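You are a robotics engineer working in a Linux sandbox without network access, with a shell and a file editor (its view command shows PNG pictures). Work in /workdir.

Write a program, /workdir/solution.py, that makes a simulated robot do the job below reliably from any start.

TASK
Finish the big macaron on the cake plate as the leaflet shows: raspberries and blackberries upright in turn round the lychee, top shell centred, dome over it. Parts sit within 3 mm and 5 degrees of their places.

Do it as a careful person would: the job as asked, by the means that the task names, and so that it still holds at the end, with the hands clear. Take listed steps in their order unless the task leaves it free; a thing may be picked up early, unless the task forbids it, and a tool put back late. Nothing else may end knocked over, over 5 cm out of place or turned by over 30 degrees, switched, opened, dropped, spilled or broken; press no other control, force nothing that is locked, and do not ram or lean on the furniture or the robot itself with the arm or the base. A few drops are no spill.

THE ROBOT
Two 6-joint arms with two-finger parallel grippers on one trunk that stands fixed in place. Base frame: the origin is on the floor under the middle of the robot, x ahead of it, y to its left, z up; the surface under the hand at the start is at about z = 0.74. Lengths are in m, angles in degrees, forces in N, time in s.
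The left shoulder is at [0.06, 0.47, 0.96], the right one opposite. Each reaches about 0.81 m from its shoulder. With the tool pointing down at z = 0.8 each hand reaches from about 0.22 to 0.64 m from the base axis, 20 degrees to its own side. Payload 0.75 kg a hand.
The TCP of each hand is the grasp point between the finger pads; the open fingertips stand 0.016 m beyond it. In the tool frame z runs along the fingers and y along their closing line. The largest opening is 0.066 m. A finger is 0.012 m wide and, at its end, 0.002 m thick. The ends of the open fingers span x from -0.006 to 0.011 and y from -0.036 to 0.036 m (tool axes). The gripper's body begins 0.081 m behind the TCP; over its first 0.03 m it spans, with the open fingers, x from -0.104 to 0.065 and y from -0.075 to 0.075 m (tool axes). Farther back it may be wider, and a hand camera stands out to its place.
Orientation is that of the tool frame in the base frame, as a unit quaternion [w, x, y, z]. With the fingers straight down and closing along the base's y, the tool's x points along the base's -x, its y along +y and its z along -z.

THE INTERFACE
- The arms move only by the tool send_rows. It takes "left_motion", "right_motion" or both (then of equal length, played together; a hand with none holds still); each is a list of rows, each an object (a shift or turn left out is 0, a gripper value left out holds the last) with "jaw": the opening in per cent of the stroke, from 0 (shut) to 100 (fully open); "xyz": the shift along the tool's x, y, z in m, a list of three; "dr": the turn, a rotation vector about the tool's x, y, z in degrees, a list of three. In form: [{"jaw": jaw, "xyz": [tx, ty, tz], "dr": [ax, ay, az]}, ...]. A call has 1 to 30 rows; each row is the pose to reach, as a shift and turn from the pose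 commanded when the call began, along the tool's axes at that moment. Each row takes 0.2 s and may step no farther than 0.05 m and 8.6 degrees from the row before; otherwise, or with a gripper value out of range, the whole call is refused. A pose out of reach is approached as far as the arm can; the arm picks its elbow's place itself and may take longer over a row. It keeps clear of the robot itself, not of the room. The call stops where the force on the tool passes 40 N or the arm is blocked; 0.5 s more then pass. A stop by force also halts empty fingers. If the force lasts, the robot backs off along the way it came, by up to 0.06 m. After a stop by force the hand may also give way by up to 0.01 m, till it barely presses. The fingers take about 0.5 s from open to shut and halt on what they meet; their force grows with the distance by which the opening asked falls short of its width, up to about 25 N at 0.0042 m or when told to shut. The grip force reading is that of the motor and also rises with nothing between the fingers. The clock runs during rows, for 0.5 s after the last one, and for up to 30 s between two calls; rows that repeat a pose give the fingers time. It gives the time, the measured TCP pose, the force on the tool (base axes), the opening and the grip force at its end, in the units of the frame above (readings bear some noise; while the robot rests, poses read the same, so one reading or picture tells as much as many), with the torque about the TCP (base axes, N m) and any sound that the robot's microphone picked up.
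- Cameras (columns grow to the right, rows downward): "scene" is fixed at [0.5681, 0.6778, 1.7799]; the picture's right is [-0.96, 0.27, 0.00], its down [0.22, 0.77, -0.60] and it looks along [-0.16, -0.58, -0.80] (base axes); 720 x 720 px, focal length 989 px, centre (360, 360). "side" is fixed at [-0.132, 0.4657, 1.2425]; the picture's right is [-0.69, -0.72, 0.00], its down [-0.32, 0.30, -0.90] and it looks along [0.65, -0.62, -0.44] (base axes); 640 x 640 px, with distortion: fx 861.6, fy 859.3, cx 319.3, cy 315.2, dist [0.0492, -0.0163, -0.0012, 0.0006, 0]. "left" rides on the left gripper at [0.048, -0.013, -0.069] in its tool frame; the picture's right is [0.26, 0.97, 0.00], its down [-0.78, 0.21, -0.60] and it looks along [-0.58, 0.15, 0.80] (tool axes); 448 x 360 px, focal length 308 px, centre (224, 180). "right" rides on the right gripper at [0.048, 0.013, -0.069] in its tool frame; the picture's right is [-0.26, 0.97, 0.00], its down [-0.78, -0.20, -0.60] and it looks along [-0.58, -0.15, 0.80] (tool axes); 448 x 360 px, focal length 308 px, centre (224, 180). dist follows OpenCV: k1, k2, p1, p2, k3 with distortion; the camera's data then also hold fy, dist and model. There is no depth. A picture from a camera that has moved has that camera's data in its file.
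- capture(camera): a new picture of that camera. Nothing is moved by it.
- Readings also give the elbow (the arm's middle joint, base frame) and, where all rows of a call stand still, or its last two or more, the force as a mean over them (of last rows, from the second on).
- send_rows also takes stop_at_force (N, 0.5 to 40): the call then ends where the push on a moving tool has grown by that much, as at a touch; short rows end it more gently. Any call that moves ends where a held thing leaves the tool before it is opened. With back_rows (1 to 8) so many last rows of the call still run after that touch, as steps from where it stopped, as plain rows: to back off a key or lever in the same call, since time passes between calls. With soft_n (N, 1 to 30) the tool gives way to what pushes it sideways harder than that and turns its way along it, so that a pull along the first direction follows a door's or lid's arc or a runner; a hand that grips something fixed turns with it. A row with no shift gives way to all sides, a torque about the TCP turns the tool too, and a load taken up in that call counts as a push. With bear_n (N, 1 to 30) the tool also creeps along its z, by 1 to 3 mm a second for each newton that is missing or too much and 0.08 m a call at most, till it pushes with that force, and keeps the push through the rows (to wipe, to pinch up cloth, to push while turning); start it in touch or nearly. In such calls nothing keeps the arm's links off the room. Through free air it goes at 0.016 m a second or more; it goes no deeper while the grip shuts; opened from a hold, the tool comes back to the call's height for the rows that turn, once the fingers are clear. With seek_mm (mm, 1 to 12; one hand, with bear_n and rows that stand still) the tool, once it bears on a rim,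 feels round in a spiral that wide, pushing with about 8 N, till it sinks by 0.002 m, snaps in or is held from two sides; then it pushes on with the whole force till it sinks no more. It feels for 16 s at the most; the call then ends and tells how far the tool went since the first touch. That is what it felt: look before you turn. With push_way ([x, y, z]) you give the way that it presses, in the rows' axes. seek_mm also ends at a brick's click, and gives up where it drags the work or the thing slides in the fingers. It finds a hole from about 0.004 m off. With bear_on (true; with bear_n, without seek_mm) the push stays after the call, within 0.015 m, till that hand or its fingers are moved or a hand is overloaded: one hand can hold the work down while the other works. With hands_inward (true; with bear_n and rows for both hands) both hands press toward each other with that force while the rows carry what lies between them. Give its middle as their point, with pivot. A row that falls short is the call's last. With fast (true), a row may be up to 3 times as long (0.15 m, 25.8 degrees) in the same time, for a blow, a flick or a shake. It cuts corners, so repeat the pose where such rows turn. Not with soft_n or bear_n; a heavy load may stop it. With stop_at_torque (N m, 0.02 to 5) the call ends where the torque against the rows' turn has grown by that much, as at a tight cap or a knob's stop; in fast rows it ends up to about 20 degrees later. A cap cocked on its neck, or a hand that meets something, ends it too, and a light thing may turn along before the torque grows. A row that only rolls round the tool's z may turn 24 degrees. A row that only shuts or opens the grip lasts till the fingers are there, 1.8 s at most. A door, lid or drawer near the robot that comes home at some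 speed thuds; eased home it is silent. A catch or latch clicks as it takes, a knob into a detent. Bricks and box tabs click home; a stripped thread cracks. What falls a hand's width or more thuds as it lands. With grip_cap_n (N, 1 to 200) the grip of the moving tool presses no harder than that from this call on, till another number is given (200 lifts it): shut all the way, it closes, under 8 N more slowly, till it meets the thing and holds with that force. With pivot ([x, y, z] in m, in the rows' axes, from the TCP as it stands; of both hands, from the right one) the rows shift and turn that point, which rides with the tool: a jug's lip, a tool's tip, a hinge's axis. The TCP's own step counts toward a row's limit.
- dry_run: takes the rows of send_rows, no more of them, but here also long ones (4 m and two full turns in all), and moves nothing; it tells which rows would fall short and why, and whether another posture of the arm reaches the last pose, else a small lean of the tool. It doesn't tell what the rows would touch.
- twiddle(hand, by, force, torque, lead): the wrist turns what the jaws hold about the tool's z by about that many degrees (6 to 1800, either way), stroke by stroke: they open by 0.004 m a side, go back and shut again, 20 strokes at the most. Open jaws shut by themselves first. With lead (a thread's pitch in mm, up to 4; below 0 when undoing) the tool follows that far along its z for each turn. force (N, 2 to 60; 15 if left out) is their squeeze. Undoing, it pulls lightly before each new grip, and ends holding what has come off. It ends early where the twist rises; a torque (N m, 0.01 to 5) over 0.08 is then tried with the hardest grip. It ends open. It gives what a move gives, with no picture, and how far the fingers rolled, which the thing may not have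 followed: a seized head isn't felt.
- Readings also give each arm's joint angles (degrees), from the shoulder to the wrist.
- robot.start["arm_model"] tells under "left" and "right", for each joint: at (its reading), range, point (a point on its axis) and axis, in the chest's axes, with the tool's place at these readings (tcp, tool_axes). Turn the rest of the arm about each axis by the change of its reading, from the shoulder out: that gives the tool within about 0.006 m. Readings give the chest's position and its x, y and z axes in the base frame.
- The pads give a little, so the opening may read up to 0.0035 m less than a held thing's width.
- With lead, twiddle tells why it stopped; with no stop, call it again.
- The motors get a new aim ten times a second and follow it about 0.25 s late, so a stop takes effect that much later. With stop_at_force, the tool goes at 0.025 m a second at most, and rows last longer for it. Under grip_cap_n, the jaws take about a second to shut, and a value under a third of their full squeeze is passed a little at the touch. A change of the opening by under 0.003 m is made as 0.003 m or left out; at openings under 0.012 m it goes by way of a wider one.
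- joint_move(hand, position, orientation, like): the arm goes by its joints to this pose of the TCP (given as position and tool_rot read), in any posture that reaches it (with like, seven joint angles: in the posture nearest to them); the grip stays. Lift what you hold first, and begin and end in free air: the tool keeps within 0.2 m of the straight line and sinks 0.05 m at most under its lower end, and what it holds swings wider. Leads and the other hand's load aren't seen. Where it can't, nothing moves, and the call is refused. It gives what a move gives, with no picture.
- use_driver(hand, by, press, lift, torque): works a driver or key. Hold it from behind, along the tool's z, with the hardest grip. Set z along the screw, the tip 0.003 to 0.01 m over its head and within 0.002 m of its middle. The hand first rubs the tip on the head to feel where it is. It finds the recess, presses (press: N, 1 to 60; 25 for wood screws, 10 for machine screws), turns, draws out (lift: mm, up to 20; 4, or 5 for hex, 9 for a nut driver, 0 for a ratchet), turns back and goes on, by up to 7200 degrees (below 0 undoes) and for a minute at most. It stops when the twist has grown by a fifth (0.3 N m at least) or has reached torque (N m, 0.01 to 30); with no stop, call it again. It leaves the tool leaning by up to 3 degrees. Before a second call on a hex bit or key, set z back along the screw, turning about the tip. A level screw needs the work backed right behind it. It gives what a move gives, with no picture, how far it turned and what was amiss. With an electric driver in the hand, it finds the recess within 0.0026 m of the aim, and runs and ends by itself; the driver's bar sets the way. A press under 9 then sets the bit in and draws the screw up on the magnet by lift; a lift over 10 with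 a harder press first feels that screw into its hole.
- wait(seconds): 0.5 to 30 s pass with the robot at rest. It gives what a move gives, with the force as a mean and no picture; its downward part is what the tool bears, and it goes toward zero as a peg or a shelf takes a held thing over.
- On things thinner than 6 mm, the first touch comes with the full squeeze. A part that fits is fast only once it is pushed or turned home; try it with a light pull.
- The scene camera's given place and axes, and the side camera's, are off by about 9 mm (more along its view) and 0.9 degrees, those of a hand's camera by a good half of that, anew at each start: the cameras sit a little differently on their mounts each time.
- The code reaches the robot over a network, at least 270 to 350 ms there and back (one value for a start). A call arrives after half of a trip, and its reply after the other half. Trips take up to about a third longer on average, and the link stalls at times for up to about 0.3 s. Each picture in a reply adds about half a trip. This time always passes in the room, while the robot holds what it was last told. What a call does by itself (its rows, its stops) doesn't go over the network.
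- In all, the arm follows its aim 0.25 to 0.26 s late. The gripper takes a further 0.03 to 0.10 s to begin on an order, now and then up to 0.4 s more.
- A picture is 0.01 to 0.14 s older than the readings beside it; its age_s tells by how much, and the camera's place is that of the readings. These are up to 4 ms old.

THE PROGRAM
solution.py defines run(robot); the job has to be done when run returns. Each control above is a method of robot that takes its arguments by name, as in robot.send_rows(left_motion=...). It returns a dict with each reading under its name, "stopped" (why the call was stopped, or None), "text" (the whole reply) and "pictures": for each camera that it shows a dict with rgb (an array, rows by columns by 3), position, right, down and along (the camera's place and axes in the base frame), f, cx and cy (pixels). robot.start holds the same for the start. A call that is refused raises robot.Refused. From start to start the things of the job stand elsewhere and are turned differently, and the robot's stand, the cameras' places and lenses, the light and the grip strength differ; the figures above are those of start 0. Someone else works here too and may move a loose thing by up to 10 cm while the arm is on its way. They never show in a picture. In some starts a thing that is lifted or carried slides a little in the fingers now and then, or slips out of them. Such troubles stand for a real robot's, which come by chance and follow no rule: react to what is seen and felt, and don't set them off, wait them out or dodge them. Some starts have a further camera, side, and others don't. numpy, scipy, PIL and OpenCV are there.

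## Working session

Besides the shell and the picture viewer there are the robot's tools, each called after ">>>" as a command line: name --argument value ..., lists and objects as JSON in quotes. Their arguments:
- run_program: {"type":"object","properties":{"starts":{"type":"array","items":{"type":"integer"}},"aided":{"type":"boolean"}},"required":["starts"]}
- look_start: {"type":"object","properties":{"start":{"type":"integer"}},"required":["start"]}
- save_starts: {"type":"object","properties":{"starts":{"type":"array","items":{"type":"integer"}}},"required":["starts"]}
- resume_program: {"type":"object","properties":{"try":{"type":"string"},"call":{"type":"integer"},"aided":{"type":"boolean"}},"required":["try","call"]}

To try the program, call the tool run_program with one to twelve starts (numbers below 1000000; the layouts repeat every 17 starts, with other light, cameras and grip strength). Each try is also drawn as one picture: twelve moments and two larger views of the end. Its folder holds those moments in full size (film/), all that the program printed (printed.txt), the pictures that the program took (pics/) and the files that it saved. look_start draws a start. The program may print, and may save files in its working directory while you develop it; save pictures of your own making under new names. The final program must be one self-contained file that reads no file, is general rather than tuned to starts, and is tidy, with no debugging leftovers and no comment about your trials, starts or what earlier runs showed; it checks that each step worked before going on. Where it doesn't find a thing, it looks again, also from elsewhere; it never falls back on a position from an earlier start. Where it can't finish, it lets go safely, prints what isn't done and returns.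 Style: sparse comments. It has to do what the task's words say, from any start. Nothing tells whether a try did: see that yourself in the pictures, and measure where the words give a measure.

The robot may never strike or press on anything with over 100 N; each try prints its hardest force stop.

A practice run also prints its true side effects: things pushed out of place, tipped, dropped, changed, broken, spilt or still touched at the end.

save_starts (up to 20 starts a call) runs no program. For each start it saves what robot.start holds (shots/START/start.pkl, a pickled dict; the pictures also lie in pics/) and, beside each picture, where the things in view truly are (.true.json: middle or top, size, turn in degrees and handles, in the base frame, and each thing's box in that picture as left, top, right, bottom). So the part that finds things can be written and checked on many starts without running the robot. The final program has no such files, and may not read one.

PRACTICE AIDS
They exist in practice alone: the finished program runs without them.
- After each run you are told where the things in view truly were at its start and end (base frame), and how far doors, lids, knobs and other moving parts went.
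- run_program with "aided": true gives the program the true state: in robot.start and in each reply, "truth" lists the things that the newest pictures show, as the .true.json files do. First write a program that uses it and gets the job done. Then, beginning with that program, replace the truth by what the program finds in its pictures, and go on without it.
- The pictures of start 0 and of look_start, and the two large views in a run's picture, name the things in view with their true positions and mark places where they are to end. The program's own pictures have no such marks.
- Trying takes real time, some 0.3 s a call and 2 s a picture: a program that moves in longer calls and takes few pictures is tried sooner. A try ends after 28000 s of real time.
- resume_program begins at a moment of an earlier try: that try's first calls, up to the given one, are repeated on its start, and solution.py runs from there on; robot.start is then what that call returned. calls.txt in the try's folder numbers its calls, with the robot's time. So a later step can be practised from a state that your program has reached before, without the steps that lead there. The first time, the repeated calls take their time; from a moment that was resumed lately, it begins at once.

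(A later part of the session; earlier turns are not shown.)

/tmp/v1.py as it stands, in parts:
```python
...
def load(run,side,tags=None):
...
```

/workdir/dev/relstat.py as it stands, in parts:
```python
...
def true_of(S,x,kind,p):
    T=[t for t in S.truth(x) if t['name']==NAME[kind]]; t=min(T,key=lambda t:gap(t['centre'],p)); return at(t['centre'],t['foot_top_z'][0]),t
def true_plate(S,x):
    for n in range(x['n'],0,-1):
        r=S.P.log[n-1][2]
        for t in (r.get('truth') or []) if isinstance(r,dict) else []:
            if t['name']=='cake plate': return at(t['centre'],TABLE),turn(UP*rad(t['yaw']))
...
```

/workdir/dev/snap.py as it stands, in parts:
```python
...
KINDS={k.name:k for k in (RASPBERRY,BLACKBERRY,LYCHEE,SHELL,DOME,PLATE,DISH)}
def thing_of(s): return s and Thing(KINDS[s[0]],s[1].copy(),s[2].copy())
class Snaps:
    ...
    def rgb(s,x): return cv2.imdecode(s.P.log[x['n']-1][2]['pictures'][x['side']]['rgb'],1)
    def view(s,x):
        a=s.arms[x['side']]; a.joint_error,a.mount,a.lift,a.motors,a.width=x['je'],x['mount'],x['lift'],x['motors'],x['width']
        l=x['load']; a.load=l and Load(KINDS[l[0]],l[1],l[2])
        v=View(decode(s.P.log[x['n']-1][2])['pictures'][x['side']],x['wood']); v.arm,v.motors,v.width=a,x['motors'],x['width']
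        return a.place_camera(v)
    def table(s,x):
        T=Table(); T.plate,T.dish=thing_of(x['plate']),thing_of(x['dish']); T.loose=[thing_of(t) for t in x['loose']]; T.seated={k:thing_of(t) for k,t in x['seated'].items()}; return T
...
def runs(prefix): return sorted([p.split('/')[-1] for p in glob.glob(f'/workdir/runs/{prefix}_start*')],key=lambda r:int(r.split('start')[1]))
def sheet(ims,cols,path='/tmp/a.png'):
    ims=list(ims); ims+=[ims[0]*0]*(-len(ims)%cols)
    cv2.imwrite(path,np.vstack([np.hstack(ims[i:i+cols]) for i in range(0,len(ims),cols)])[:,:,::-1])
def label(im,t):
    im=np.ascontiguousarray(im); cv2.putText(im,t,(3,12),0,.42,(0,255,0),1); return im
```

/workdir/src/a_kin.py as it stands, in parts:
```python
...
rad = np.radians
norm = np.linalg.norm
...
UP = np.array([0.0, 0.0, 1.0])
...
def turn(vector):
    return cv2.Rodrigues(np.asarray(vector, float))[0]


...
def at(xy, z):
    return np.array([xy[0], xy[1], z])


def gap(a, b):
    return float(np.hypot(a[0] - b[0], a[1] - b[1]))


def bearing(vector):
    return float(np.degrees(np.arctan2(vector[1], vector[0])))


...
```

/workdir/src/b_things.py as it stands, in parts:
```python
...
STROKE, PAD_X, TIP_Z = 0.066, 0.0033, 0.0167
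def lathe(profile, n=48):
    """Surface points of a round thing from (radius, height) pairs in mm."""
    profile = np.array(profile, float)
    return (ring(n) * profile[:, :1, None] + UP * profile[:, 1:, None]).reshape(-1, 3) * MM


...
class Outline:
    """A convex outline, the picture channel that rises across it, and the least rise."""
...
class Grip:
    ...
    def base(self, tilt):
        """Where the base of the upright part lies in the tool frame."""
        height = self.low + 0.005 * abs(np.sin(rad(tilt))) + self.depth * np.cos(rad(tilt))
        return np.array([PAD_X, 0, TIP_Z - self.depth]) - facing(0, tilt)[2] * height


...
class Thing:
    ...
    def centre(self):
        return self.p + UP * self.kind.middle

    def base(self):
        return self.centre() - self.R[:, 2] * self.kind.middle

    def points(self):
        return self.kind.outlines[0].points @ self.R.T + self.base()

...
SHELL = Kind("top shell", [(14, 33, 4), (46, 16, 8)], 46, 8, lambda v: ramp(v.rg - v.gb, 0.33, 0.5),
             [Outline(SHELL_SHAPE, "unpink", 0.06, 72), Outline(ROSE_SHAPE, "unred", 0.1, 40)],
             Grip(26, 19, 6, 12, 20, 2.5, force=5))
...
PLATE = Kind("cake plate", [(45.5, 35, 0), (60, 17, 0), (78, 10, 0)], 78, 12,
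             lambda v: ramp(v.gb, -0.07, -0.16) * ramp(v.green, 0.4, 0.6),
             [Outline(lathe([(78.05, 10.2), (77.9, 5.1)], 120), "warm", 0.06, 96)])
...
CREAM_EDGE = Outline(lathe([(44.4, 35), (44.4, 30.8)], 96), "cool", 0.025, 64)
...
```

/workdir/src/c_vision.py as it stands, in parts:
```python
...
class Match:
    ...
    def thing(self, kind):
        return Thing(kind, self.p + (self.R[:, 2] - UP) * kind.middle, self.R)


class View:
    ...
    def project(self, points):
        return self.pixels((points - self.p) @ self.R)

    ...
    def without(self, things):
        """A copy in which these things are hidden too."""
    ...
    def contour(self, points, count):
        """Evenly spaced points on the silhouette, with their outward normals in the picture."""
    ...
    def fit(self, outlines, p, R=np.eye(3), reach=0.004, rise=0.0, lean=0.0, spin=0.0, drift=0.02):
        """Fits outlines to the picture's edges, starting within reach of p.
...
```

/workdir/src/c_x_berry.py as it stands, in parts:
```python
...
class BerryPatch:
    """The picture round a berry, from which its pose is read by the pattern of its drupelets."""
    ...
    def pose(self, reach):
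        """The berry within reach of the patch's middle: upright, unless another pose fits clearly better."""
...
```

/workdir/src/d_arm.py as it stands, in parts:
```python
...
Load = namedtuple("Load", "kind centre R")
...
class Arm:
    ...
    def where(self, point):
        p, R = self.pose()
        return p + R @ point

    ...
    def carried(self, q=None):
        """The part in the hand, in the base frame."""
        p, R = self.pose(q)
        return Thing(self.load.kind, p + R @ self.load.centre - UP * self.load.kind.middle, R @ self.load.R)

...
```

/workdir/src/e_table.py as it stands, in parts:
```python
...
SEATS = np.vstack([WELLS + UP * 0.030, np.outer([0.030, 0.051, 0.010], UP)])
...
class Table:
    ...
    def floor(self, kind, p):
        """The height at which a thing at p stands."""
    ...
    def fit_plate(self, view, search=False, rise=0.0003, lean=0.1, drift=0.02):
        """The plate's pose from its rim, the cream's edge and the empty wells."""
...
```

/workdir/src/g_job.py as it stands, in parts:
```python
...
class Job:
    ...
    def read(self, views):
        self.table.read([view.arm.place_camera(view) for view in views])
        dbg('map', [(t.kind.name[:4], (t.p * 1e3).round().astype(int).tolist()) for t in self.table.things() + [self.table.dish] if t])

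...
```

```bash
cd /workdir && cat > dev/p5.py <<'E'
exec(open('/workdir/dev/relstat.py').read().split("if __name__")[0])
ims=[]
for a in sys.argv[1:]:
    run,n=a.split(':'); S=Snaps(run); n=int(n)
    L=[x for x in S.snaps if x['n']<=n][-5:]
    for x in L[:1]+L[1:3]+L[-1:]:
        v=S.view(x); im=cv2.resize(S.rgb(x),None,fx=3,fy=3,interpolation=cv2.INTER_CUBIC); A=S.arms[x['side']]
        im=np.uint8(255*(im/255)**.6)
        c=A.where(np.array([PAD_X,0,.012]))
        kind=L[-1]['load'][0]
        th=A.carried() if A.load else min(S.table(x).loose,key=lambda t:gap(t.p,c))
        pts,_=v.contour(th.points(),60)
        for u in v.project(pts): cv2.circle(im,tuple(np.int32((u+.5)*3)),1,(0,255,0),-1)
        tr,t=true_of(S,x,kind,th.p); p,R=A.pose()
        print(a,x['n'],x['tag'],'w',x['width'],'true-est',np.round(turn(UP*rad(bearing(-R[:,0]))).T@(tr-th.p)*1e3,1),'tilt',t['tilt'],'true in tool',np.round(R.T@(tr+UP*.01-p)*1e3,1))
        u=np.int32(v.project(c)*3); ims.append(label(im[u[1]-150:u[1]+150,u[0]-160:u[0]+160].copy(),f"{run[4:]} {x['n']} {x['tag']}"))
sheet(ims,4)
E
python3 dev/p5.py 015_start22:208 015_start25:225 015_start22:271 015_start28:260; grep -E "^\[(21[0-9]|22[0-5]) " runs/015_start25/dbg.txt | cut -c1-150
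```

```text
015_start22:208 195 grasp w 0.0363 true-est [ 3.8 -3.8 -0.9] tilt 0 true in tool [ 4.1 -4.2 20.9]
015_start22:208 201 grasp w 0.0182 true-est [ 3.6 -3.  -1.1] tilt 0 true in tool [-0.2 -3.2 15.2]
015_start22:208 204 aim w 0.0182 true-est [6.  0.  1.6] tilt 0 true in tool [-6.  -0.3 15.8]
015_start22:208 208 RELEASE w 0.0182 true-est [4.2 0.3 0.8] tilt 0 true in tool [-4.1  0.  15.9]
015_start25:225 212 grasp w 0.0361 true-est [-7.9 -2.6  0. ] tilt 0 true in tool [10.4 -2.7 13.8]
015_start25:225 215 grasp w 0.0176 true-est [-6.8 -4.1  0.1] tilt 0 true in tool [ 9.7 -3.1 10.7]
015_start25:225 218 aim w 0.0176 true-est [-9.8 -4.1  1.7] tilt 0 true in tool [ 9.6 -4.8  9.8]
015_start25:225 225 RELEASE w 0.0176 true-est [-9.4 -4.4  1.3] tilt 0 true in tool [ 9.3 -5.1 10.4]
015_start22:271 259 grasp w 0.0357 true-est [ 2.1 -5.   0.2] tilt 0 true in tool [ 3.3 -5.1 17.2]
015_start22:271 262 grasp w 0.0181 true-est [ 3.7 -4.6 -0.4] tilt 0 true in tool [ 1.2 -4.6 14.6]
015_start22:271 265 aim w 0.0181 true-est [-1.3 -6.9  1.3] tilt 0 true in tool [ 4.3 -7.  13.2]
015_start22:271 271 RELEASE w 0.0181 true-est [-1.9 -7.4  0.4] tilt 1 true in tool [ 5.1 -7.5 13.9]
015_start28:260 250 grasp w 0.036 true-est [ 3.8 -1.4 -0.3] tilt 0 true in tool [-1.1 -2.9 16.8]
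015_start28:260 253 grasp w 0.0182 true-est [ 3.4 -1.5 -0.2] tilt 0 true in tool [ 1.7 -2.3 14.5]
015_start28:260 256 aim w 0.0182 true-est [ 0.1 -2.5  0.7] tilt 0 true in tool [ 1.8 -2.2 15.4]
015_start28:260 260 RELEASE w 0.0182 true-est [-0.4 -2.5  1.5] tilt 0 true in tool [ 2.  -2.1 14.4]
[210 482s]  outline blackberry [ 0.0258 -2.1088 -0.0441] -0.1123 1 0.875 0.9833
[210 482s]  pattern blackberry [-1.4374 -2.9619  2.4023] 0.0003037 1 0.54807734 0.9842
[212 485s]  outline blackberry [-0.824  -0.7874 -0.103 ] -0.1904 1 0.875 0.9963
[212 485s]  pattern blackberry [-1.7231 -1.4245  1.3051] 0.004897 0.9988 0.4805655 0.9951
[215 490s]  outline blackberry [ 3.2043  1.0502 -0.6795] -1.22 0.75 0.7778 1
[215 490s]  pattern blackberry [ 0.8693 -0.624   1.6047] 0.01176 0.9415 0.31475276 0.9993
[215 490s]  closed 0.0176 [-2.3612 -1.7187  0.4226] 0.01176
[218 498s]  in hand [-0.2032 -0.0929 -0.2657] 0.7292 0.8286 0.0176
[218 498s]  plate [0.9158 0.0947 0.0979] -0.2364 0.4254 0.8596
[220 501s]  in hand [-0.1144 -0.0556 -0.3057] 0.7292 0.6571 0.0176
[220 501s]  plate [-1.5362 -0.6274 -0.2256] -0.1884 0.306 0.8659
[225 508s]  down [0.6569 0.5117 1.7189] 2.015 
```

View /tmp/a.png

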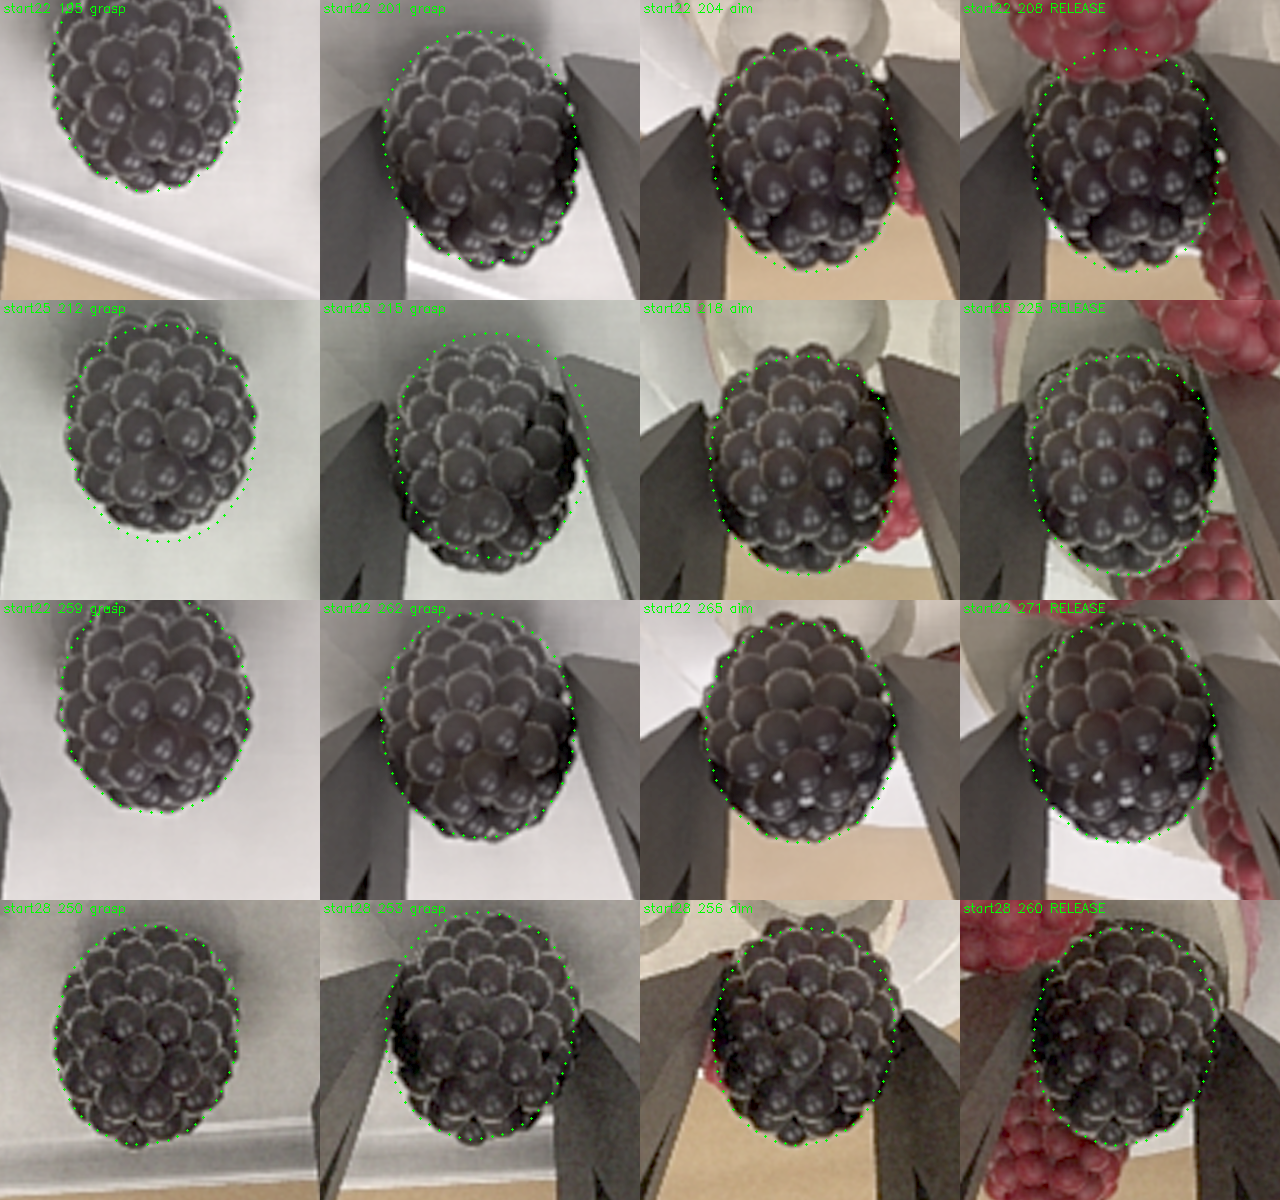

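```bash
cd /workdir && cat > dev/p6.py <<'E'
exec(open('/workdir/dev/relstat.py').read().split("if __name__")[0])
def dbg(*a): pass
out=[]
allruns=runs('014')+runs('015')
for run in allruns[int(sys.argv[1])::2]:
    S=Snaps(run)
    for x in S.P.d['rels']:
        if x['seat'] is None or x['seat']>7: continue
        L=[s for s in S.snaps if s['n']<=x['n']]
        rel,a2,a1,g=L[-1],L[-2],L[-3],L[-4]
        if [s['tag'] for s in (a2,a1,g)]!=['aim','aim','grasp']: continue
        kind=KINDS[x['kind']]; p,R=x['tool']; tr,t=true_of(S,x,x['kind'],x['est']); tp,tR=true_plate(S,x)
        k=min(range(8),key=lambda k:norm(tr-tp-tR@SEATS[k])); e_tr=tr+UP*.01-tp-tR@SEATS[k]
        r=dict(run=run,n=x['n'],kind=x['kind'],R=R,p=p,e_tr=e_tr,load=rel['load'],seat=x['seat'],plate=x['plate'],tilt=t['tilt'])
        for name,s in (('g',g),('a1',a1),('a2',a2)):
            v=S.view(s); A=S.arms[s['side']]; A.load=Load(kind,*rel['load'][1:]); th=A.carried(); pp,RR=A.pose()
            m=v.fit(kind.outlines,th.base(),th.R,.003,.004); pm=BerryPatch(v,th.centre()).pose(.002)
            r[name]=dict(cam=RR.T@(v.p-pp),o=RR.T@(m.thing(kind).centre()-pp),os=(m.seen,m.support),pat=RR.T@(pm.thing(kind).centre()-pp),ps=(pm.seen,pm.support),p=pp,R=RR,camw=v.p)
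            if name=='g':
                T=S.table(s); r['floor']=T.floor(kind,th.p)
            else:
                T=S.table(s); vv=v.without([th]); T.plate=thing_of(x['plate'])
                for nm,kw in(('pl',{}),('plz',dict(rise=.003)),('pll',dict(rise=.003,lean=2))):
                    m=T.fit_plate(vv,**kw); r[name][nm]=(m.p,m.R,m.seen,m.support)
        out.append(r)
pickle.dump(out,open(f'/tmp/p6_{sys.argv[1]}.pkl','wb'))
E
(OMP_NUM_THREADS=1 python3 dev/p6.py 0 & OMP_NUM_THREADS=1 python3 dev/p6.py 1; wait)
cat > dev/p7.py <<'E'
exec(open('/workdir/dev/snap.py').read())
D=sum([pickle.load(open(f'/tmp/p6_{i}.pkl','rb')) for i in(0,1)],[]); np.set_printoptions(precision=2)
def onfloor(r,key):
    g=r['g']; c=g['p']+g['R']@g[key]; c=g['camw']+(c-g['camw'])*(r['floor']+.01-g['camw'][2])/(c[2]-g['camw'][2]); return g['R'].T@(c-g['p'])
H={'used':lambda r:r['load'][1],'o floor':lambda r:onfloor(r,'o'),'pat floor':lambda r:onfloor(r,'pat'),'o size':lambda r:r['g']['o'],'pat size':lambda r:r['g']['pat'],'a1 o':lambda r:r['a1']['o'],'a1 pat':lambda r:r['a1']['pat'],'a2 pat':lambda r:r['a2']['pat']}
def seat(r,m): return m[0]+m[1]@SEATS[r['seat']]
P={'used':lambda r:seat(r,r['plate'][1:]),'a1':lambda r:seat(r,r['a1']['pl']),'a2':lambda r:seat(r,r['a2']['pl']),'a1z':lambda r:seat(r,r['a1']['plz']),'a2z':lambda r:seat(r,r['a2']['plz']),'a1l':lambda r:seat(r,r['a1']['pll']),'a2l':lambda r:seat(r,r['a2']['pll'])}
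def err(h,p): return np.array([turn(UP*rad(bearing(-r['R'][:,0]))).T@(r['e_tr']-(r['p']+r['R']@h(r)-p(r)))*1e3 for r in D])
K=np.array([r['kind']=='raspberry' for r in D])
def show(n,E): print(f'{n:22}','rasp',E[K].mean(0),E[K].std(0),'black',E[~K].mean(0),E[~K].std(0),'max',np.sort(norm(E[:,:2],axis=1))[-3:])
if __name__=='__main__':
  for h in H: show(h+'/used',err(H[h],P['used']))
  for p in P: show('used/'+p,err(H['used'],P[p]))
  for p in P: show('pat floor/'+p,err(H['pat floor'],P[p]))
E
python3 dev/p7.py
```

```text
used/used              rasp [ 0.27  0.06 -0.3 ] [0.64 0.42 0.72] black [-0.6   0.02  0.16] [0.95 0.53 0.83] max [2.53 3.2  4.01]
o floor/used           rasp [-0.22  0.09  0.21] [1.02 0.42 0.94] black [-0.74  0.03  0.2 ] [1.04 0.59 0.78] max [3.16 3.23 3.29]
pat floor/used         rasp [-1.28  0.16  0.21] [2.86 0.65 0.94] black [-0.99 -0.    0.2 ] [1.05 0.57 0.78] max [11.24 11.38 14.76]
o size/used            rasp [-0.06  0.08  0.05] [0.71 0.43 0.95] black [-0.85  0.03  0.37] [1.37 0.56 1.27] max [4.05 4.18 5.4 ]
pat size/used          rasp [ 0.42 -0.03 -1.5 ] [0.92 0.48 2.24] black [-0.   -0.04 -0.73] [0.93 0.54 0.94] max [2.12 2.25 2.27]
a1 o/used              rasp [ 0.05  0.04 -0.01] [0.62 0.42 0.8 ] black [-0.23  0.04  0.02] [0.7  0.54 0.82] max [1.69 1.83 2.12]
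a1 pat/used            rasp [ 0.52  0.06 -0.81] [0.86 0.42 1.05] black [ 0.23 -0.04 -0.83] [0.8  0.58 0.96] max [2.07 2.13 2.18]
a2 pat/used            rasp [ 0.4   0.06 -0.73] [0.92 0.4  1.09] black [ 0.17 -0.06 -0.67] [0.74 0.55 1.07] max [2.24 2.84 3.09]
used/used              rasp [ 0.27  0.06 -0.3 ] [0.64 0.42 0.72] black [-0.6   0.02  0.16] [0.95 0.53 0.83] max [2.53 3.2  4.01]
used/a1                rasp [ 0.38  0.06 -0.19] [0.67 0.38 0.56] black [-0.64  0.07  0.26] [0.99 0.52 0.62] max [2.31 2.82 4.13]
used/a2                rasp [ 0.19  0.03 -0.22] [1.12 0.41 0.55] black [-0.59  0.02  0.33] [0.94 0.52 0.77] max [3.18 3.89 6.53]
used/a1z               rasp [ 0.37  0.06 -0.17] [0.68 0.38 0.58] black [-0.67  0.07  0.3 ] [0.98 0.52 0.62] max [2.38 2.89 4.19]
used/a2z               rasp [ 0.27  0.04 -0.19] [0.63 0.4  0.56] black [-0.64  0.02  0.38] [0.94 0.52 0.79] max [2.6  3.21 3.91]
used/a1l               rasp [ 0.36  0.06 -0.14] [0.68 0.37 0.59] black [-0.69  0.06  0.32] [0.99 0.51 0.62] max [2.37 3.   4.29]
used/a2l               rasp [ 0.24  0.04 -0.17] [0.64 0.4  0.56] black [-0.72 -0.    0.37] [0.95 0.51 0.85] max [2.66 3.29 3.96]
pat floor/used         rasp [-1.28  0.16  0.21] [2.86 0.65 0.94] black [-0.99 -0.    0.2 ] [1.05 0.57 0.78] max [11.24 11.38 14.76]
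pat floor/a1           rasp [-1.17  0.17  0.32] [2.78 0.54 0.97] black [-1.03  0.05  0.3 ] [1.16 0.57 0.82] max [10.79 11.21 13.73]
pat floor/a2           rasp [-1.36  0.13  0.28] [2.91 0.64 0.98] black [-0.99  0.    0.37] [1.05 0.56 0.95] max [11.26 11.34 14.74]
pat floor/a1z          rasp [-1.18  0.17  0.34] [2.78 0.54 0.99] black [-1.06  0.05  0.35] [1.18 0.57 0.86] max [10.73 11.26 13.68]
pat floor/a2z          rasp [-1.28  0.15  0.32] [2.86 0.63 1.03] black [-1.03  0.    0.43] [1.09 0.56 1.  ] max [11.24 11.39 14.72]
pat floor/a1l          rasp [-1.19  0.16  0.37] [2.78 0.54 1.  ] black [-1.08  0.04  0.36] [1.18 0.57 0.86] max [10.73 11.38 13.72]
pat floor/a2l          rasp [-1.31  0.15  0.33] [2.87 0.63 1.03] black [-1.11 -0.02  0.41] [1.18 0.54 1.04] max [11.36 11.45 14.81]
```

```bash
cd /workdir && cat > dev/p8.py <<'E'
exec(open('/workdir/dev/p7.py').read().split("if __name__")[0])
H['a2 o']=lambda r:r['a2']['o']
def mix(**w): return lambda r:sum(v*H[k.replace('_',' ')](r) for k,v in w.items())/sum(w.values())
def pm(**w): return lambda r:sum(v*P[k](r) for k,v in w.items())/sum(w.values())
for w in (dict(a2_o=1),dict(a1_o=1,a2_o=1),dict(a1_o=1,a1_pat=1),dict(a1_o=2,a1_pat=1),dict(a1_o=1,used=1),dict(a1_o=2,a1_pat=1,used=1),dict(a1_o=2,a1_pat=1,a2_pat=1,used=1),dict(a1_o=2,a2_o=1,a1_pat=1,a2_pat=1,used=1)):
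    show(' '.join(f'{k}{v}' for k,v in w.items())[:22],err(mix(**w),P['used']))
for w in (dict(a1=1),dict(a2z=1),dict(a1z=1,a2z=1),dict(a1l=1,a2l=1)): show(str(list(w)),err(mix(a1_o=2,a1_pat=1,used=1),pm(**w)))
for k in('a1','a2','g'): print(k,np.percentile([r[k]['os'][1] for r in D],[0,5,50]),np.percentile([r[k]['ps'][1] for r in D],[0,5,50]))
E=err(P['used'].__class__ and H['used'],P['a2']); i=norm(E[:,:2],axis=1).argmax(); r=D[i]; print(r['run'],r['n'],r['a2']['pl'][2:],r['a2']['plz'][2:],(r['a2']['pl'][0]-r['plate'][1])*1e3)
d=np.array([r['R']@(r['a1']['o']-r['load'][1])*1e3 for r in D]); ray=np.array([r['R']@(r['load'][1]-r['a1']['cam']) for r in D]); ray/=norm(ray,axis=1)[:,None]
al=(d*ray).sum(1); print('along',al.mean(),al.std(),np.sort(al)[[0,1,2,-3,-2,-1]],'across',np.sort(norm(d-al[:,None]*ray,axis=1))[[50,-5,-4,-3,-2,-1]])
E
python3 dev/p8.py
```

```text
a2_o1                  rasp [ 0.1   0.07 -0.01] [1.14 0.45 1.05] black [-1.04  0.04  0.77] [1.04 0.55 1.16] max [4.14 4.73 7.28]
a1_o1 a2_o1            rasp [ 0.07  0.05 -0.01] [0.78 0.43 0.9 ] black [-0.64  0.04  0.4 ] [0.77 0.53 0.92] max [2.67 2.81 3.91]
a1_o1 a1_pat1          rasp [ 0.29  0.05 -0.41] [0.66 0.4  0.85] black [-0.  -0.  -0.4] [0.66 0.55 0.82] max [1.81 1.85 2.15]
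a1_o2 a1_pat1          rasp [ 0.21  0.04 -0.28] [0.62 0.41 0.81] black [-0.08  0.01 -0.26] [0.65 0.54 0.8 ] max [1.76 1.76 2.14]
a1_o1 used1            rasp [ 0.16  0.05 -0.15] [0.6  0.42 0.75] black [-0.41  0.03  0.09] [0.72 0.53 0.76] max [1.84 1.94 3.06]
a1_o2 a1_pat1 used1    rasp [ 0.22  0.05 -0.28] [0.61 0.41 0.78] black [-0.21  0.01 -0.16] [0.67 0.54 0.78] max [1.74 1.78 2.59]
a1_o2 a1_pat1 a2_pat1  rasp [ 0.26  0.05 -0.37] [0.64 0.4  0.81] black [-0.13 -0.   -0.26] [0.66 0.53 0.81] max [1.74 1.84 2.44]
a1_o2 a2_o1 a1_pat1 a2 rasp [ 0.23  0.05 -0.31] [0.65 0.4  0.82] black [-0.28  0.01 -0.09] [0.65 0.52 0.81] max [1.76 1.84 2.5 ]
['a1']                 rasp [ 0.34  0.05 -0.17] [0.64 0.38 0.6 ] black [-0.25  0.06 -0.06] [0.76 0.53 0.53] max [1.84 1.88 2.36]
['a2z']                rasp [ 0.22  0.04 -0.18] [0.6  0.39 0.57] black [-0.25  0.01  0.07] [0.66 0.52 0.72] max [1.73 1.73 2.49]
['a1z', 'a2z']         rasp [ 0.28  0.04 -0.16] [0.58 0.36 0.56] black [-0.26  0.04  0.03] [0.67 0.51 0.6 ] max [1.58 1.68 1.94]
['a1l', 'a2l']         rasp [ 0.25  0.04 -0.14] [0.58 0.36 0.56] black [-0.31  0.03  0.03] [0.68 0.5  0.62] max [1.59 1.7  2.02]
a1 [0.62 0.79 0.91] [0.2  0.24 0.46]
a2 [0.51 0.59 0.8 ] [0.14 0.24 0.47]
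g [0.5  0.65 0.83] [0.   0.21 0.37]
015_start23 88 (np.float64(0.27011494252873564), np.float64(0.39361702127659576)) (np.float64(0.3103448275862069), np.float64(0.7407407407407407)) [-2.64 -5.98 -0.39]
along -0.0020237992939709276 0.879038143168968 [-3.96 -2.75 -2.3   1.52  1.58  2.57] across [0.11 0.57 0.61 0.72 0.73 0.74]
```

```bash
cd /workdir && cat > dev/p9.py <<'E'
exec(open('/workdir/dev/relstat.py').read().split("if __name__")[0])
def dbg(*a): pass
np.set_printoptions(precision=1); ims=[]
for run in sum((runs(p) for p in sys.argv[1:]),[]):
    S=Snaps(run)
    for x in S.P.d['rels']:
        if x['seat']!=9: continue
        L=[s for s in S.snaps if s['n']<=x['n']]; nx=[s for s in S.snaps if s['n']>x['n']][0]
        rel,a2,a1,g=L[-1],L[-2],L[-3],L[-4]
        p,R=x['tool']; Y=turn(UP*rad(bearing(-R[:,0]))).T
        tr,t=true_of(S,nx,x['kind'],x['est']); tp,tR=true_plate(S,nx); _,t0=true_of(S,x,x['kind'],x['est'])
        print(run[4:],x['side'][0],'final',(Y@(tr-tp))[:2]*1e3,'est',(Y@(x['est']-x['target']))*1e3,'tilt',t0['tilt'],'estlean',np.degrees(Y@R@rel['load'][2][:,2])[:2],end=' ')
        for name,s in (('a1',a1),('a2',a2),('rel',rel)):
            v=S.view(s); A=S.arms[s['side']]; A.load=Load(SHELL,*rel['load'][1:]); th=A.carried(); T=S.table(s); T.plate=thing_of(x['plate'])
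            if name!='rel':
                m=T.fit_plate(v.without([th])); print(name,'pl',(Y@(m.p-x['plate'][1]))*1e3,round(m.seen,2),end=' ')
            if name!='a2' and len(ims)<12:
                im=cv2.resize(S.rgb(s),None,fx=1,fy=1)
                for o,pp,RR in [(o,th.base(),th.R) for o in SHELL.outlines]+[(o,T.plate.p,T.plate.R) for o in (PLATE.outlines[0],CREAM_EDGE)]:
                    for u in v.project(v.contour(o.points@RR.T+pp,70)[0]): cv2.circle(im,tuple(np.int32(u+.5)),0,(0,255,0),-1)
                ims.append(label(im,f'{run} {name}'))
        v=S.view(nx); T=S.table(nx); m=T.fit_plate(v); ms=v.fit(SHELL.outlines,T.seat(9),np.eye(3),.004,.0003,.1); mz=v.fit(SHELL.outlines,T.seat(9),np.eye(3),.004,.004,2)
        print('| top',(Y@(ms.p-m.p))[:2]*1e3,(Y@(mz.p-m.p-UP*.051))*1e3)
sheet(ims[:6],3)
E
python3 dev/p9.py 014 015
```

```text
start0 r final [-0.8  0.7] est [-0.4 -0.2  2. ] tilt 1 estlean [ 0.  -0.3] a1 pl [-0.8  0.6  0.5] 0.28 a2 pl [ 0. -0.  0.] 0.12 | top [-0.8  0.2] [-0.8  0.2 -1. ]
start3 r final [-1.8  1.3] est [ 0.4 -0.   2.2] tilt 2 estlean [-0.1 -0. ] a1 pl [-0.2 -0.   0.3] 0.11 a2 pl [-0.   0.   0.2] 0.14 | top [-1.3  1.6] [-1.3  1.6  0.6]
start18 r final [0. 0.] est [ 0.6 -0.2  2.9] tilt 1 estlean [-0.3 -0.3] a1 pl [-0.7  0.7  0.2] 0.31 a2 pl [ 0.  -0.  -0.8] 0.11 | top [0.6 0.6] [ 0.6  0.6 -0.4]
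start19 r final [0.7 0.7] est [-0.5 -0.5  2.7] tilt 3 estlean [ 0.1 -0.2] a1 pl [-0.9  0.6  0.3] 0.18 a2 pl [ 0.  -0.   0.1] 0.09 | top [-0.1  0.7] [-0.1  0.7 -0.6]
start21 r final [-1.9  1.1] est [-0.4 -0.1  2.3] tilt 3 estlean [-0.1  0.6] a1 pl [-0.3  0.8  0. ] 0.29 a2 pl [-0.   0.  -0.5] 0.1 | top [-1.7  1. ] [-1.7  1.1 -0.4]
start22 r final [-0.7  0.7] est [-0.5  0.6  2.8] tilt 1 estlean [-0.   0.2] a1 pl [-0.3  0.2  0.3] 0.28 a2 pl [ 0.  -0.  -0.2] 0.12 | top [-0.5  0.5] [-0.4  0.5 -0.4]
start24 r final [-1.4 -0.1] est [-0.2 -0.2  3.2] tilt 3 estlean [-0.4  0.1] a1 pl [ 0.   0.4 -0.1] 0.27 a2 pl [-0.   0.  -0.5] 0.12 | top [-1.3  0.1] [-1.3  0.1 -0.1]
start26 r final [-1.1  1.7] est [0.2 0.3 2.4] tilt 4 estlean [0.2 1. ] a1 pl [-0.4  0.1 -0.2] 0.28 a2 pl [-0.   0.  -0.6] 0.11 | top [-0.9  1.6] [-0.9  1.6  0.4]
start27 r final [-1.4  1.4] est [-0.3  0.2  2.9] tilt 2 estlean [-0.7 -0.4] a1 pl [-0.1  0.4  0.2] 0.24 a2 pl [ 0.  -0.  -0.2] 0.1 | top [-1.2  1. ] [-1.2  1.  -1.1]
start28 r final [-0.7 -0.7] est [-0.6 -0.3  4.8] tilt 3 estlean [-1.7  2.7] a1 pl [-0.   0.7 -0.4] 0.28 a2 pl [-0.  -0.  -0.6] 0.12 | top [-1.2 -0.4] [-1.2 -0.4  0.3]
start29 r final [-1.9  0.5] est [-0.5  0.3  2.3] tilt 3 estlean [-0.5 -0.4] a1 pl [-0.  -0.   0.4] 0.32 a2 pl [0. 0. 0.] 0.0 | top [-2.3 -0. ] [-2.4 -0.1 -0.5]
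start29 r final [0. 0.] est [ 0.4 -0.5  2.1] tilt 1 estlean [-0.1  0.3] a1 pl [0.  0.  0.4] 0.3 a2 pl [0.9 0.2 0.1] 0.07 | top [-0.6  0.4] [-0.6  0.2 -0.3]
start30 r final [-2.1  0.8] est [-0.3 -0.1  3.3] tilt 2 estlean [0.1 0.5] a1 pl [0.1 1.1 0.3] 0.29 a2 pl [ 0.  0. -0.] 0.09 | top [-1.7  0.3] [-1.7  0.3 -1.2]
```

View /tmp/a.png

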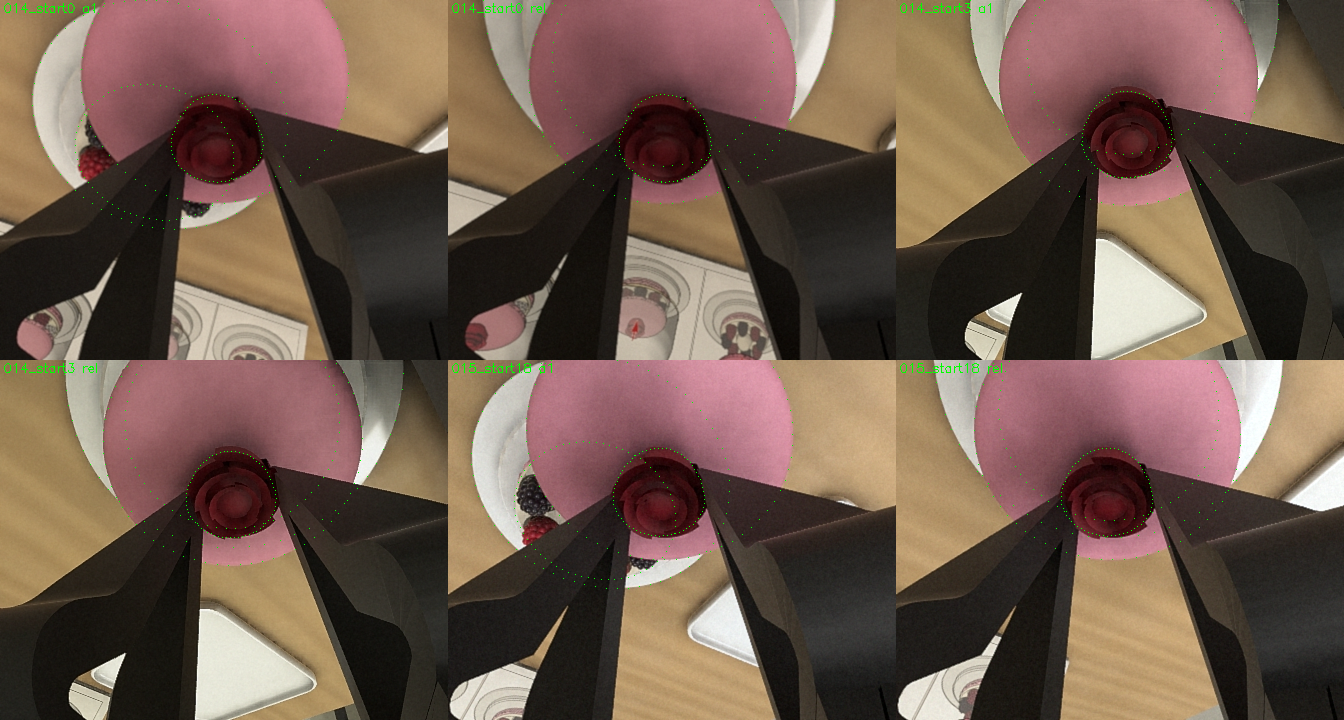

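```bash
cd /workdir && cat > dev/p10.py <<'E'
exec(open('/workdir/dev/relstat.py').read().split("if __name__")[0])
def dbg(*a): pass
np.set_printoptions(precision=1)
for run in sum((runs(p) for p in sys.argv[1:]),[]):
    S=Snaps(run)
    for x in S.P.d['rels']:
        if x['seat']!=9: continue
        L=[s for s in S.snaps if s['n']<=x['n']]
        print(run[4:],'tool tilt',round(np.degrees(np.arccos(-x['tool'][1][2,2]))),end=' ')
        for s in L[-5:]:
            v=S.view(s); A=S.arms[s['side']]; A.load=Load(SHELL,*L[-1]['load'][1:]); th=A.carried(); Y=turn(UP*rad(bearing(-A.pose()[1][:,0]))).T
            tr,t=true_of(S,s,'top shell',th.p)
            print(t['tilt'],round((t['foot_top_z'][1]-t['foot_top_z'][0])*1e3),end='')
            if s in (L[-4],L[-3]) if False else s['n'] in (L[-4]['n'],L[-3]['n']):
                m=v.fit(SHELL.outlines,th.base(),th.R,.003,.004,6); m1=v.fit(SHELL.outlines[:1],th.base(),th.R,.003,.004,6)
                print('',np.degrees(Y@m.R[:,2])[:2],Y@(m.p-th.base())*1e3,'rim',np.degrees(Y@m1.R[:,2])[:2],Y@(m1.p-th.base())*1e3,end='')
            print(' |',end=' ')
        print()
E
python3 dev/p10.py 014 015
```

```text
start0 tool tilt 6 0 33 | 0 33 [-0.2  1.1] [-0.3 -0.1  0.5] rim [-2.9 -0.6] [-0.8 -0.1 -0.6] | 6 46 [6.1 0.8] [-0.2  0.1  0.2] rim [4.5 2.1] [-0.5  0.3 -0.2] | 1 35 | 1 35 | 
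start3 tool tilt 2 0 33 | 0 33 [ 1.  -2.3] [-0.2  0.   0.5] rim [-2.4 -0.5] [-1.   0.3 -0.3] | 0 34 [ 1.4 -1.6] [0.  0.1 0.1] rim [-2.2 -0.4] [-0.9  0.2 -0.9] | 2 37 | 2 36 | 
start18 tool tilt 5 0 33 | 0 33 [-1.1 -0.7] [-0.2  0.1  0.5] rim [-3.  -1.6] [-0.7 -0.  -0. ] | 6 42 [ 5.2 -0.5] [-0.   0.1  0.4] rim [ 4.6 -0.2] [-0.2  0.1  0.1] | 1 35 | 1 35 | 
start19 tool tilt 6 4 41 | 4 41 [-2.1 -5.8] [-0.  -0.1  0.2] rim [-4.7 -4.7] [-1.   0.1 -0.4] | 3 41 [-1.7 -6.3] [-0.1  0.1 -0. ] rim [-4.1 -5. ] [-0.7  0.2 -0.6] | 3 37 | 3 38 | 
start21 tool tilt 6 0 33 | 0 33 [-0.6 -2.6] [-0.2  0.1  0.3] rim [-4.4 -0.3] [-1.3  0.4 -0.9] | 6 46 [ 5.9 -1. ] [-0.3  0.   0.4] rim [2.4 2.3] [-1.1  0.6 -0.5] | 3 39 | 3 38 | 
start22 tool tilt 1 0 33 | 0 33 [-0.4 -0.8] [-0.2 -0.1  0.4] rim [-3.2 -0.4] [-1.1 -0.1 -0.3] | 1 35 [-0.2  0. ] [-0.1  0.   0.2] rim [-2.5  0.1] [-0.8  0.1 -0.4] | 1 35 | 1 35 | 
start24 tool tilt 2 0 33 | 0 33 [ 0.8 -2.4] [-0.1  0.1  0.1] rim [-4.  -0.6] [-1.5  0.2 -1.3] | 0 34 [ 0.6 -1.2] [-0.2 -0.1  0.1] rim [-4.1  0.6] [-1.4  0.2 -1.2] | 3 38 | 3 39 | 
start26 tool tilt 7 3 39 | 3 39 [-0. -7.] [-0.3 -0.1  0.3] rim [-4.1 -3.8] [-1.4  0.4 -1. ] | 3 39 [ 0.4 -5.9] [-0.1  0.1  0.1] rim [-2.9 -1.7] [-1.   0.6 -0.9] | 4 42 | 4 42 | 
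start27 tool tilt 2 0 33 | 0 33 [ 1.  -1.5] [-0.4 -0.1  0.4] rim [-1.5 -1.1] [-1.2 -0.  -0.2] | 0 33 [ 0.7 -2.1] [-0.2  0.   0.1] rim [-2.6 -1.8] [-1.3  0.2 -0.5] | 2 36 | 2 37 | 
start28 tool tilt 6 3 40 | 3 40 [ 1.4 -6. ] [ 0.2 -0.3  0.9] rim [-2.4 -4.7] [-0.7 -0.2 -0. ] | 3 41 [ 0.3 -3.5] [-0.  -0.1  0.7] rim [-0.9 -3.1] [-0.3  0.   0.1] | 3 38 | 3 39 | 
start29 tool tilt 42 0 33 | 0 33 [-4.3  0.8] [-0.5 -0.   0. ] rim [-2.5  0.1] [-0.1 -0.2  0.4] | 45 106 [37.8  0.4] [-0.  -0.1 -0.2] rim [38.4  0. ] [ 0.3 -0.3 -0.2] | 4 40 | 3 39 | 
start29 tool tilt 16 0 33 | 0 33 [-1.1 -1. ] [ 0.   0.1 -0. ] rim [-2.8 -0.8] [-0.5  0.  -0.6] | 16 67 [15.5 -1.3] [-0.2  0.1  0.1] rim [13.7 -0.9] [-0.8  0.1 -0.3] | 2 36 | 1 34 | 
start30 tool tilt 6 0 33 | 0 33 [-0.8 -2.1] [-0.3 -0.1  0.4] rim [-3.1 -0.3] [-0.8  0.1 -0.4] | 6 47 [ 6.  -0.8] [-0.2  0.1  0.2] rim [ 3.7 -0.6] [-0.9  0.2 -0.6] | 2 38 | 2 38 | 
```

```bash
cd /workdir && cat > dev/p11.py <<'E'
exec(open('/workdir/dev/relstat.py').read().split("if __name__")[0])
def dbg(*a): pass
np.set_printoptions(precision=2); res={}; lv=[]
for run in sum((runs(p) for p in sys.argv[1:]),[]):
    S=Snaps(run)
    for x in S.P.d['rels']:
        if x['seat']!=9: continue
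        L=[s for s in S.snaps if s['n']<=x['n']]; nx=[s for s in S.snaps if s['n']>x['n']][0]
        p,R=x['tool']; Y=turn(UP*rad(bearing(-R[:,0]))).T
        v=S.view(nx); T=S.table(nx); m=T.fit_plate(v); ms=v.fit(SHELL.outlines[:1],T.seat(9),np.eye(3),.004,.0003,.1); final=ms.p-m.p
        tr,t=true_of(S,nx,x['kind'],x['est']); tp,tR=true_plate(S,nx); final=(final+tr-tp)/2
        g=L[-4]; v=S.view(g); A=S.arms[g['side']]; A.load=Load(SHELL,*L[-1]['load'][1:]); th=A.carried(); pg,Rg=A.pose(); tr,t=true_of(S,g,'top shell',th.p); lv.append(t['tilt']<1)
        res.setdefault('used',[]).append(Y@(final-(x['est']-x['plate'][1]))*1e3)
        for name,o,rise,lean,z in (('both lev size',SHELL.outlines,.004,.01,None),('rim lev size',SHELL.outlines[:1],.004,.01,None),('rim lev floor',SHELL.outlines[:1],.0001,.01,tr[2]),('both lean1',SHELL.outlines,.004,.5,None),('rim lean1',SHELL.outlines[:1],.004,.5,None),('rim free',SHELL.outlines[:1],.004,6,None)):
            m=v.fit(o,at(th.base(),z or th.base()[2]),np.eye(3),.003,rise,lean)
            e=p+R@Rg.T@(m.p-pg); res.setdefault(name,[]).append(np.r_[(Y@(final-(e-x['plate'][1])))[:2],m.p[2]-tr[2]]*1e3)
lv=np.array(lv)
for k,v in res.items(): v=np.array(v); print(k,v[lv].mean(0),v[lv].std(0),v[~lv].tolist() and np.round(v[~lv],1).tolist())
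E
python3 dev/p11.py 014 015
```

```text
used [-1.02  0.63 -2.9 ] [0.61 0.46 0.54] [[0.8, 1.2, -3.0], [-1.2, 1.3, -2.5], [-0.3, -0.3, -4.7]]
both lev size [-0.76  0.56 -0.58] [0.57 0.37 0.73] [[0.5, 0.5, 2.7], [-0.5, 1.0, 3.0], [-0.5, -0.1, 2.6]]
rim lev size [-0.66  0.54 -0.81] [0.68 0.37 1.04] [[-0.1, 0.4, 2.8], [-0.7, 0.9, 3.0], [-0.4, -0.1, 2.4]]
rim lev floor [-0.83  0.66 -0.04] [0.63 0.39 0.09] [[2.1, 0.6, 0.1], [0.6, 0.9, 0.1], [0.5, -0.1, 0.0]]
both lean1 [-0.86  0.63 -0.5 ] [0.64 0.4  0.74] [[0.4, 0.7, 3.0], [-0.6, 1.0, 3.1], [-0.5, -0.0, 2.8]]
rim lean1 [-0.53  0.59 -0.85] [0.65 0.36 0.87] [[0.2, 0.5, 2.8], [-0.6, 0.9, 2.9], [-0.3, -0.1, 2.2]]
rim free [-0.15  0.59 -1.22] [0.74 0.36 0.81] [[1.8, 1.1, 2.6], [0.3, 1.2, 1.8], [0.1, 0.3, 1.8]]
```

```bash
cd /workdir && cat > dev/p12.py <<'E'
exec(open('/workdir/dev/relstat.py').read().split("if __name__")[0])
def dbg(*a): pass
np.set_printoptions(precision=2); res={}; ims=[]
for run in sum((runs(p) for p in sys.argv[1:]),[]):
    S=Snaps(run)
    for x in S.P.d['rels']:
        if x['seat']!=9: continue
        L=[s for s in S.snaps if s['n']<=x['n']]; nx=[s for s in S.snaps if s['n']>x['n']][0]
        p,R=x['tool']; Y=turn(UP*rad(bearing(-R[:,0]))).T
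        v=S.view(nx); T=S.table(nx); m=T.fit_plate(v); ms=v.fit(SHELL.outlines[:1],T.seat(9),np.eye(3),.004,.0003,.1); final=ms.p-m.p
        tr,t=true_of(S,nx,x['kind'],x['est']); tp,tR=true_plate(S,nx); final=(final+tr-tp)/2
        for nm,s in (('a1',L[-3]),('a2',L[-2]),('rel',L[-1])):
          v=S.view(s); A=S.arms[s['side']]; A.load=Load(SHELL,*L[-1]['load'][1:]); th=A.carried(); vv=v.without([th])
          ms=v.fit(SHELL.outlines[:1],th.base(),th.R,.003,.0005,.1)
          if nm=='rel': res.setdefault('shell refit',[]).append(Y@(ms.p-th.base())*1e3)
          for dr in (-.5,0,.5):
            o=Outline(lathe([(78.05+dr,10.2),(77.9+dr,5.1)],120),'warm',.06,200)
            m=vv.fit([o],x['plate'][1],x['plate'][2],.003,.0001,.01)
            res.setdefault((nm,dr),[]).append(np.r_[(Y@(final-(x['est']-m.p)))[:2]*1e3,m.seen])
        if len(ims)<4:
            im=cv2.resize(S.rgb(s)[:150],None,fx=3,fy=3,interpolation=cv2.INTER_CUBIC)
            for o,pp,RR in [(SHELL.outlines[0],th.base(),th.R),(PLATE.outlines[0],*x['plate'][1:])]:
                for u in v.project(v.contour(o.points@RR.T+pp,200)[0]): cv2.circle(im,tuple(np.int32((u+.5)*3)),1,(0,255,0),-1)
            ims.append(im)
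for k,v in res.items(): v=np.array(v); print(k,np.median(v,0),v.std(0))
sheet(ims[:3],1)
E
python3 dev/p12.py 014 015
```

```text
('a1', -0.5) [-1.44  1.    0.38] [0.82 0.54 0.06]
('a1', 0) [-1.09  0.98  0.38] [0.62 0.53 0.06]
('a1', 0.5) [-0.75  1.28  0.38] [0.56 0.62 0.06]
('a2', -0.5) [-1.53  0.74  0.17] [1.19 0.61 0.05]
('a2', 0) [-0.82  0.66  0.17] [0.75 0.53 0.06]
('a2', 0.5) [0.57 0.25 0.18] [1.3  0.67 0.06]
shell refit [-0.14 -0.01 -0.14] [0.29 0.08 0.15]
('rel', -0.5) [-1.09  0.72  0.2 ] [0.8  0.57 0.06]
('rel', 0) [-0.64  0.81  0.2 ] [0.49 0.49 0.06]
('rel', 0.5) [-0.65  0.42  0.2 ] [1.15 0.61 0.06]
```

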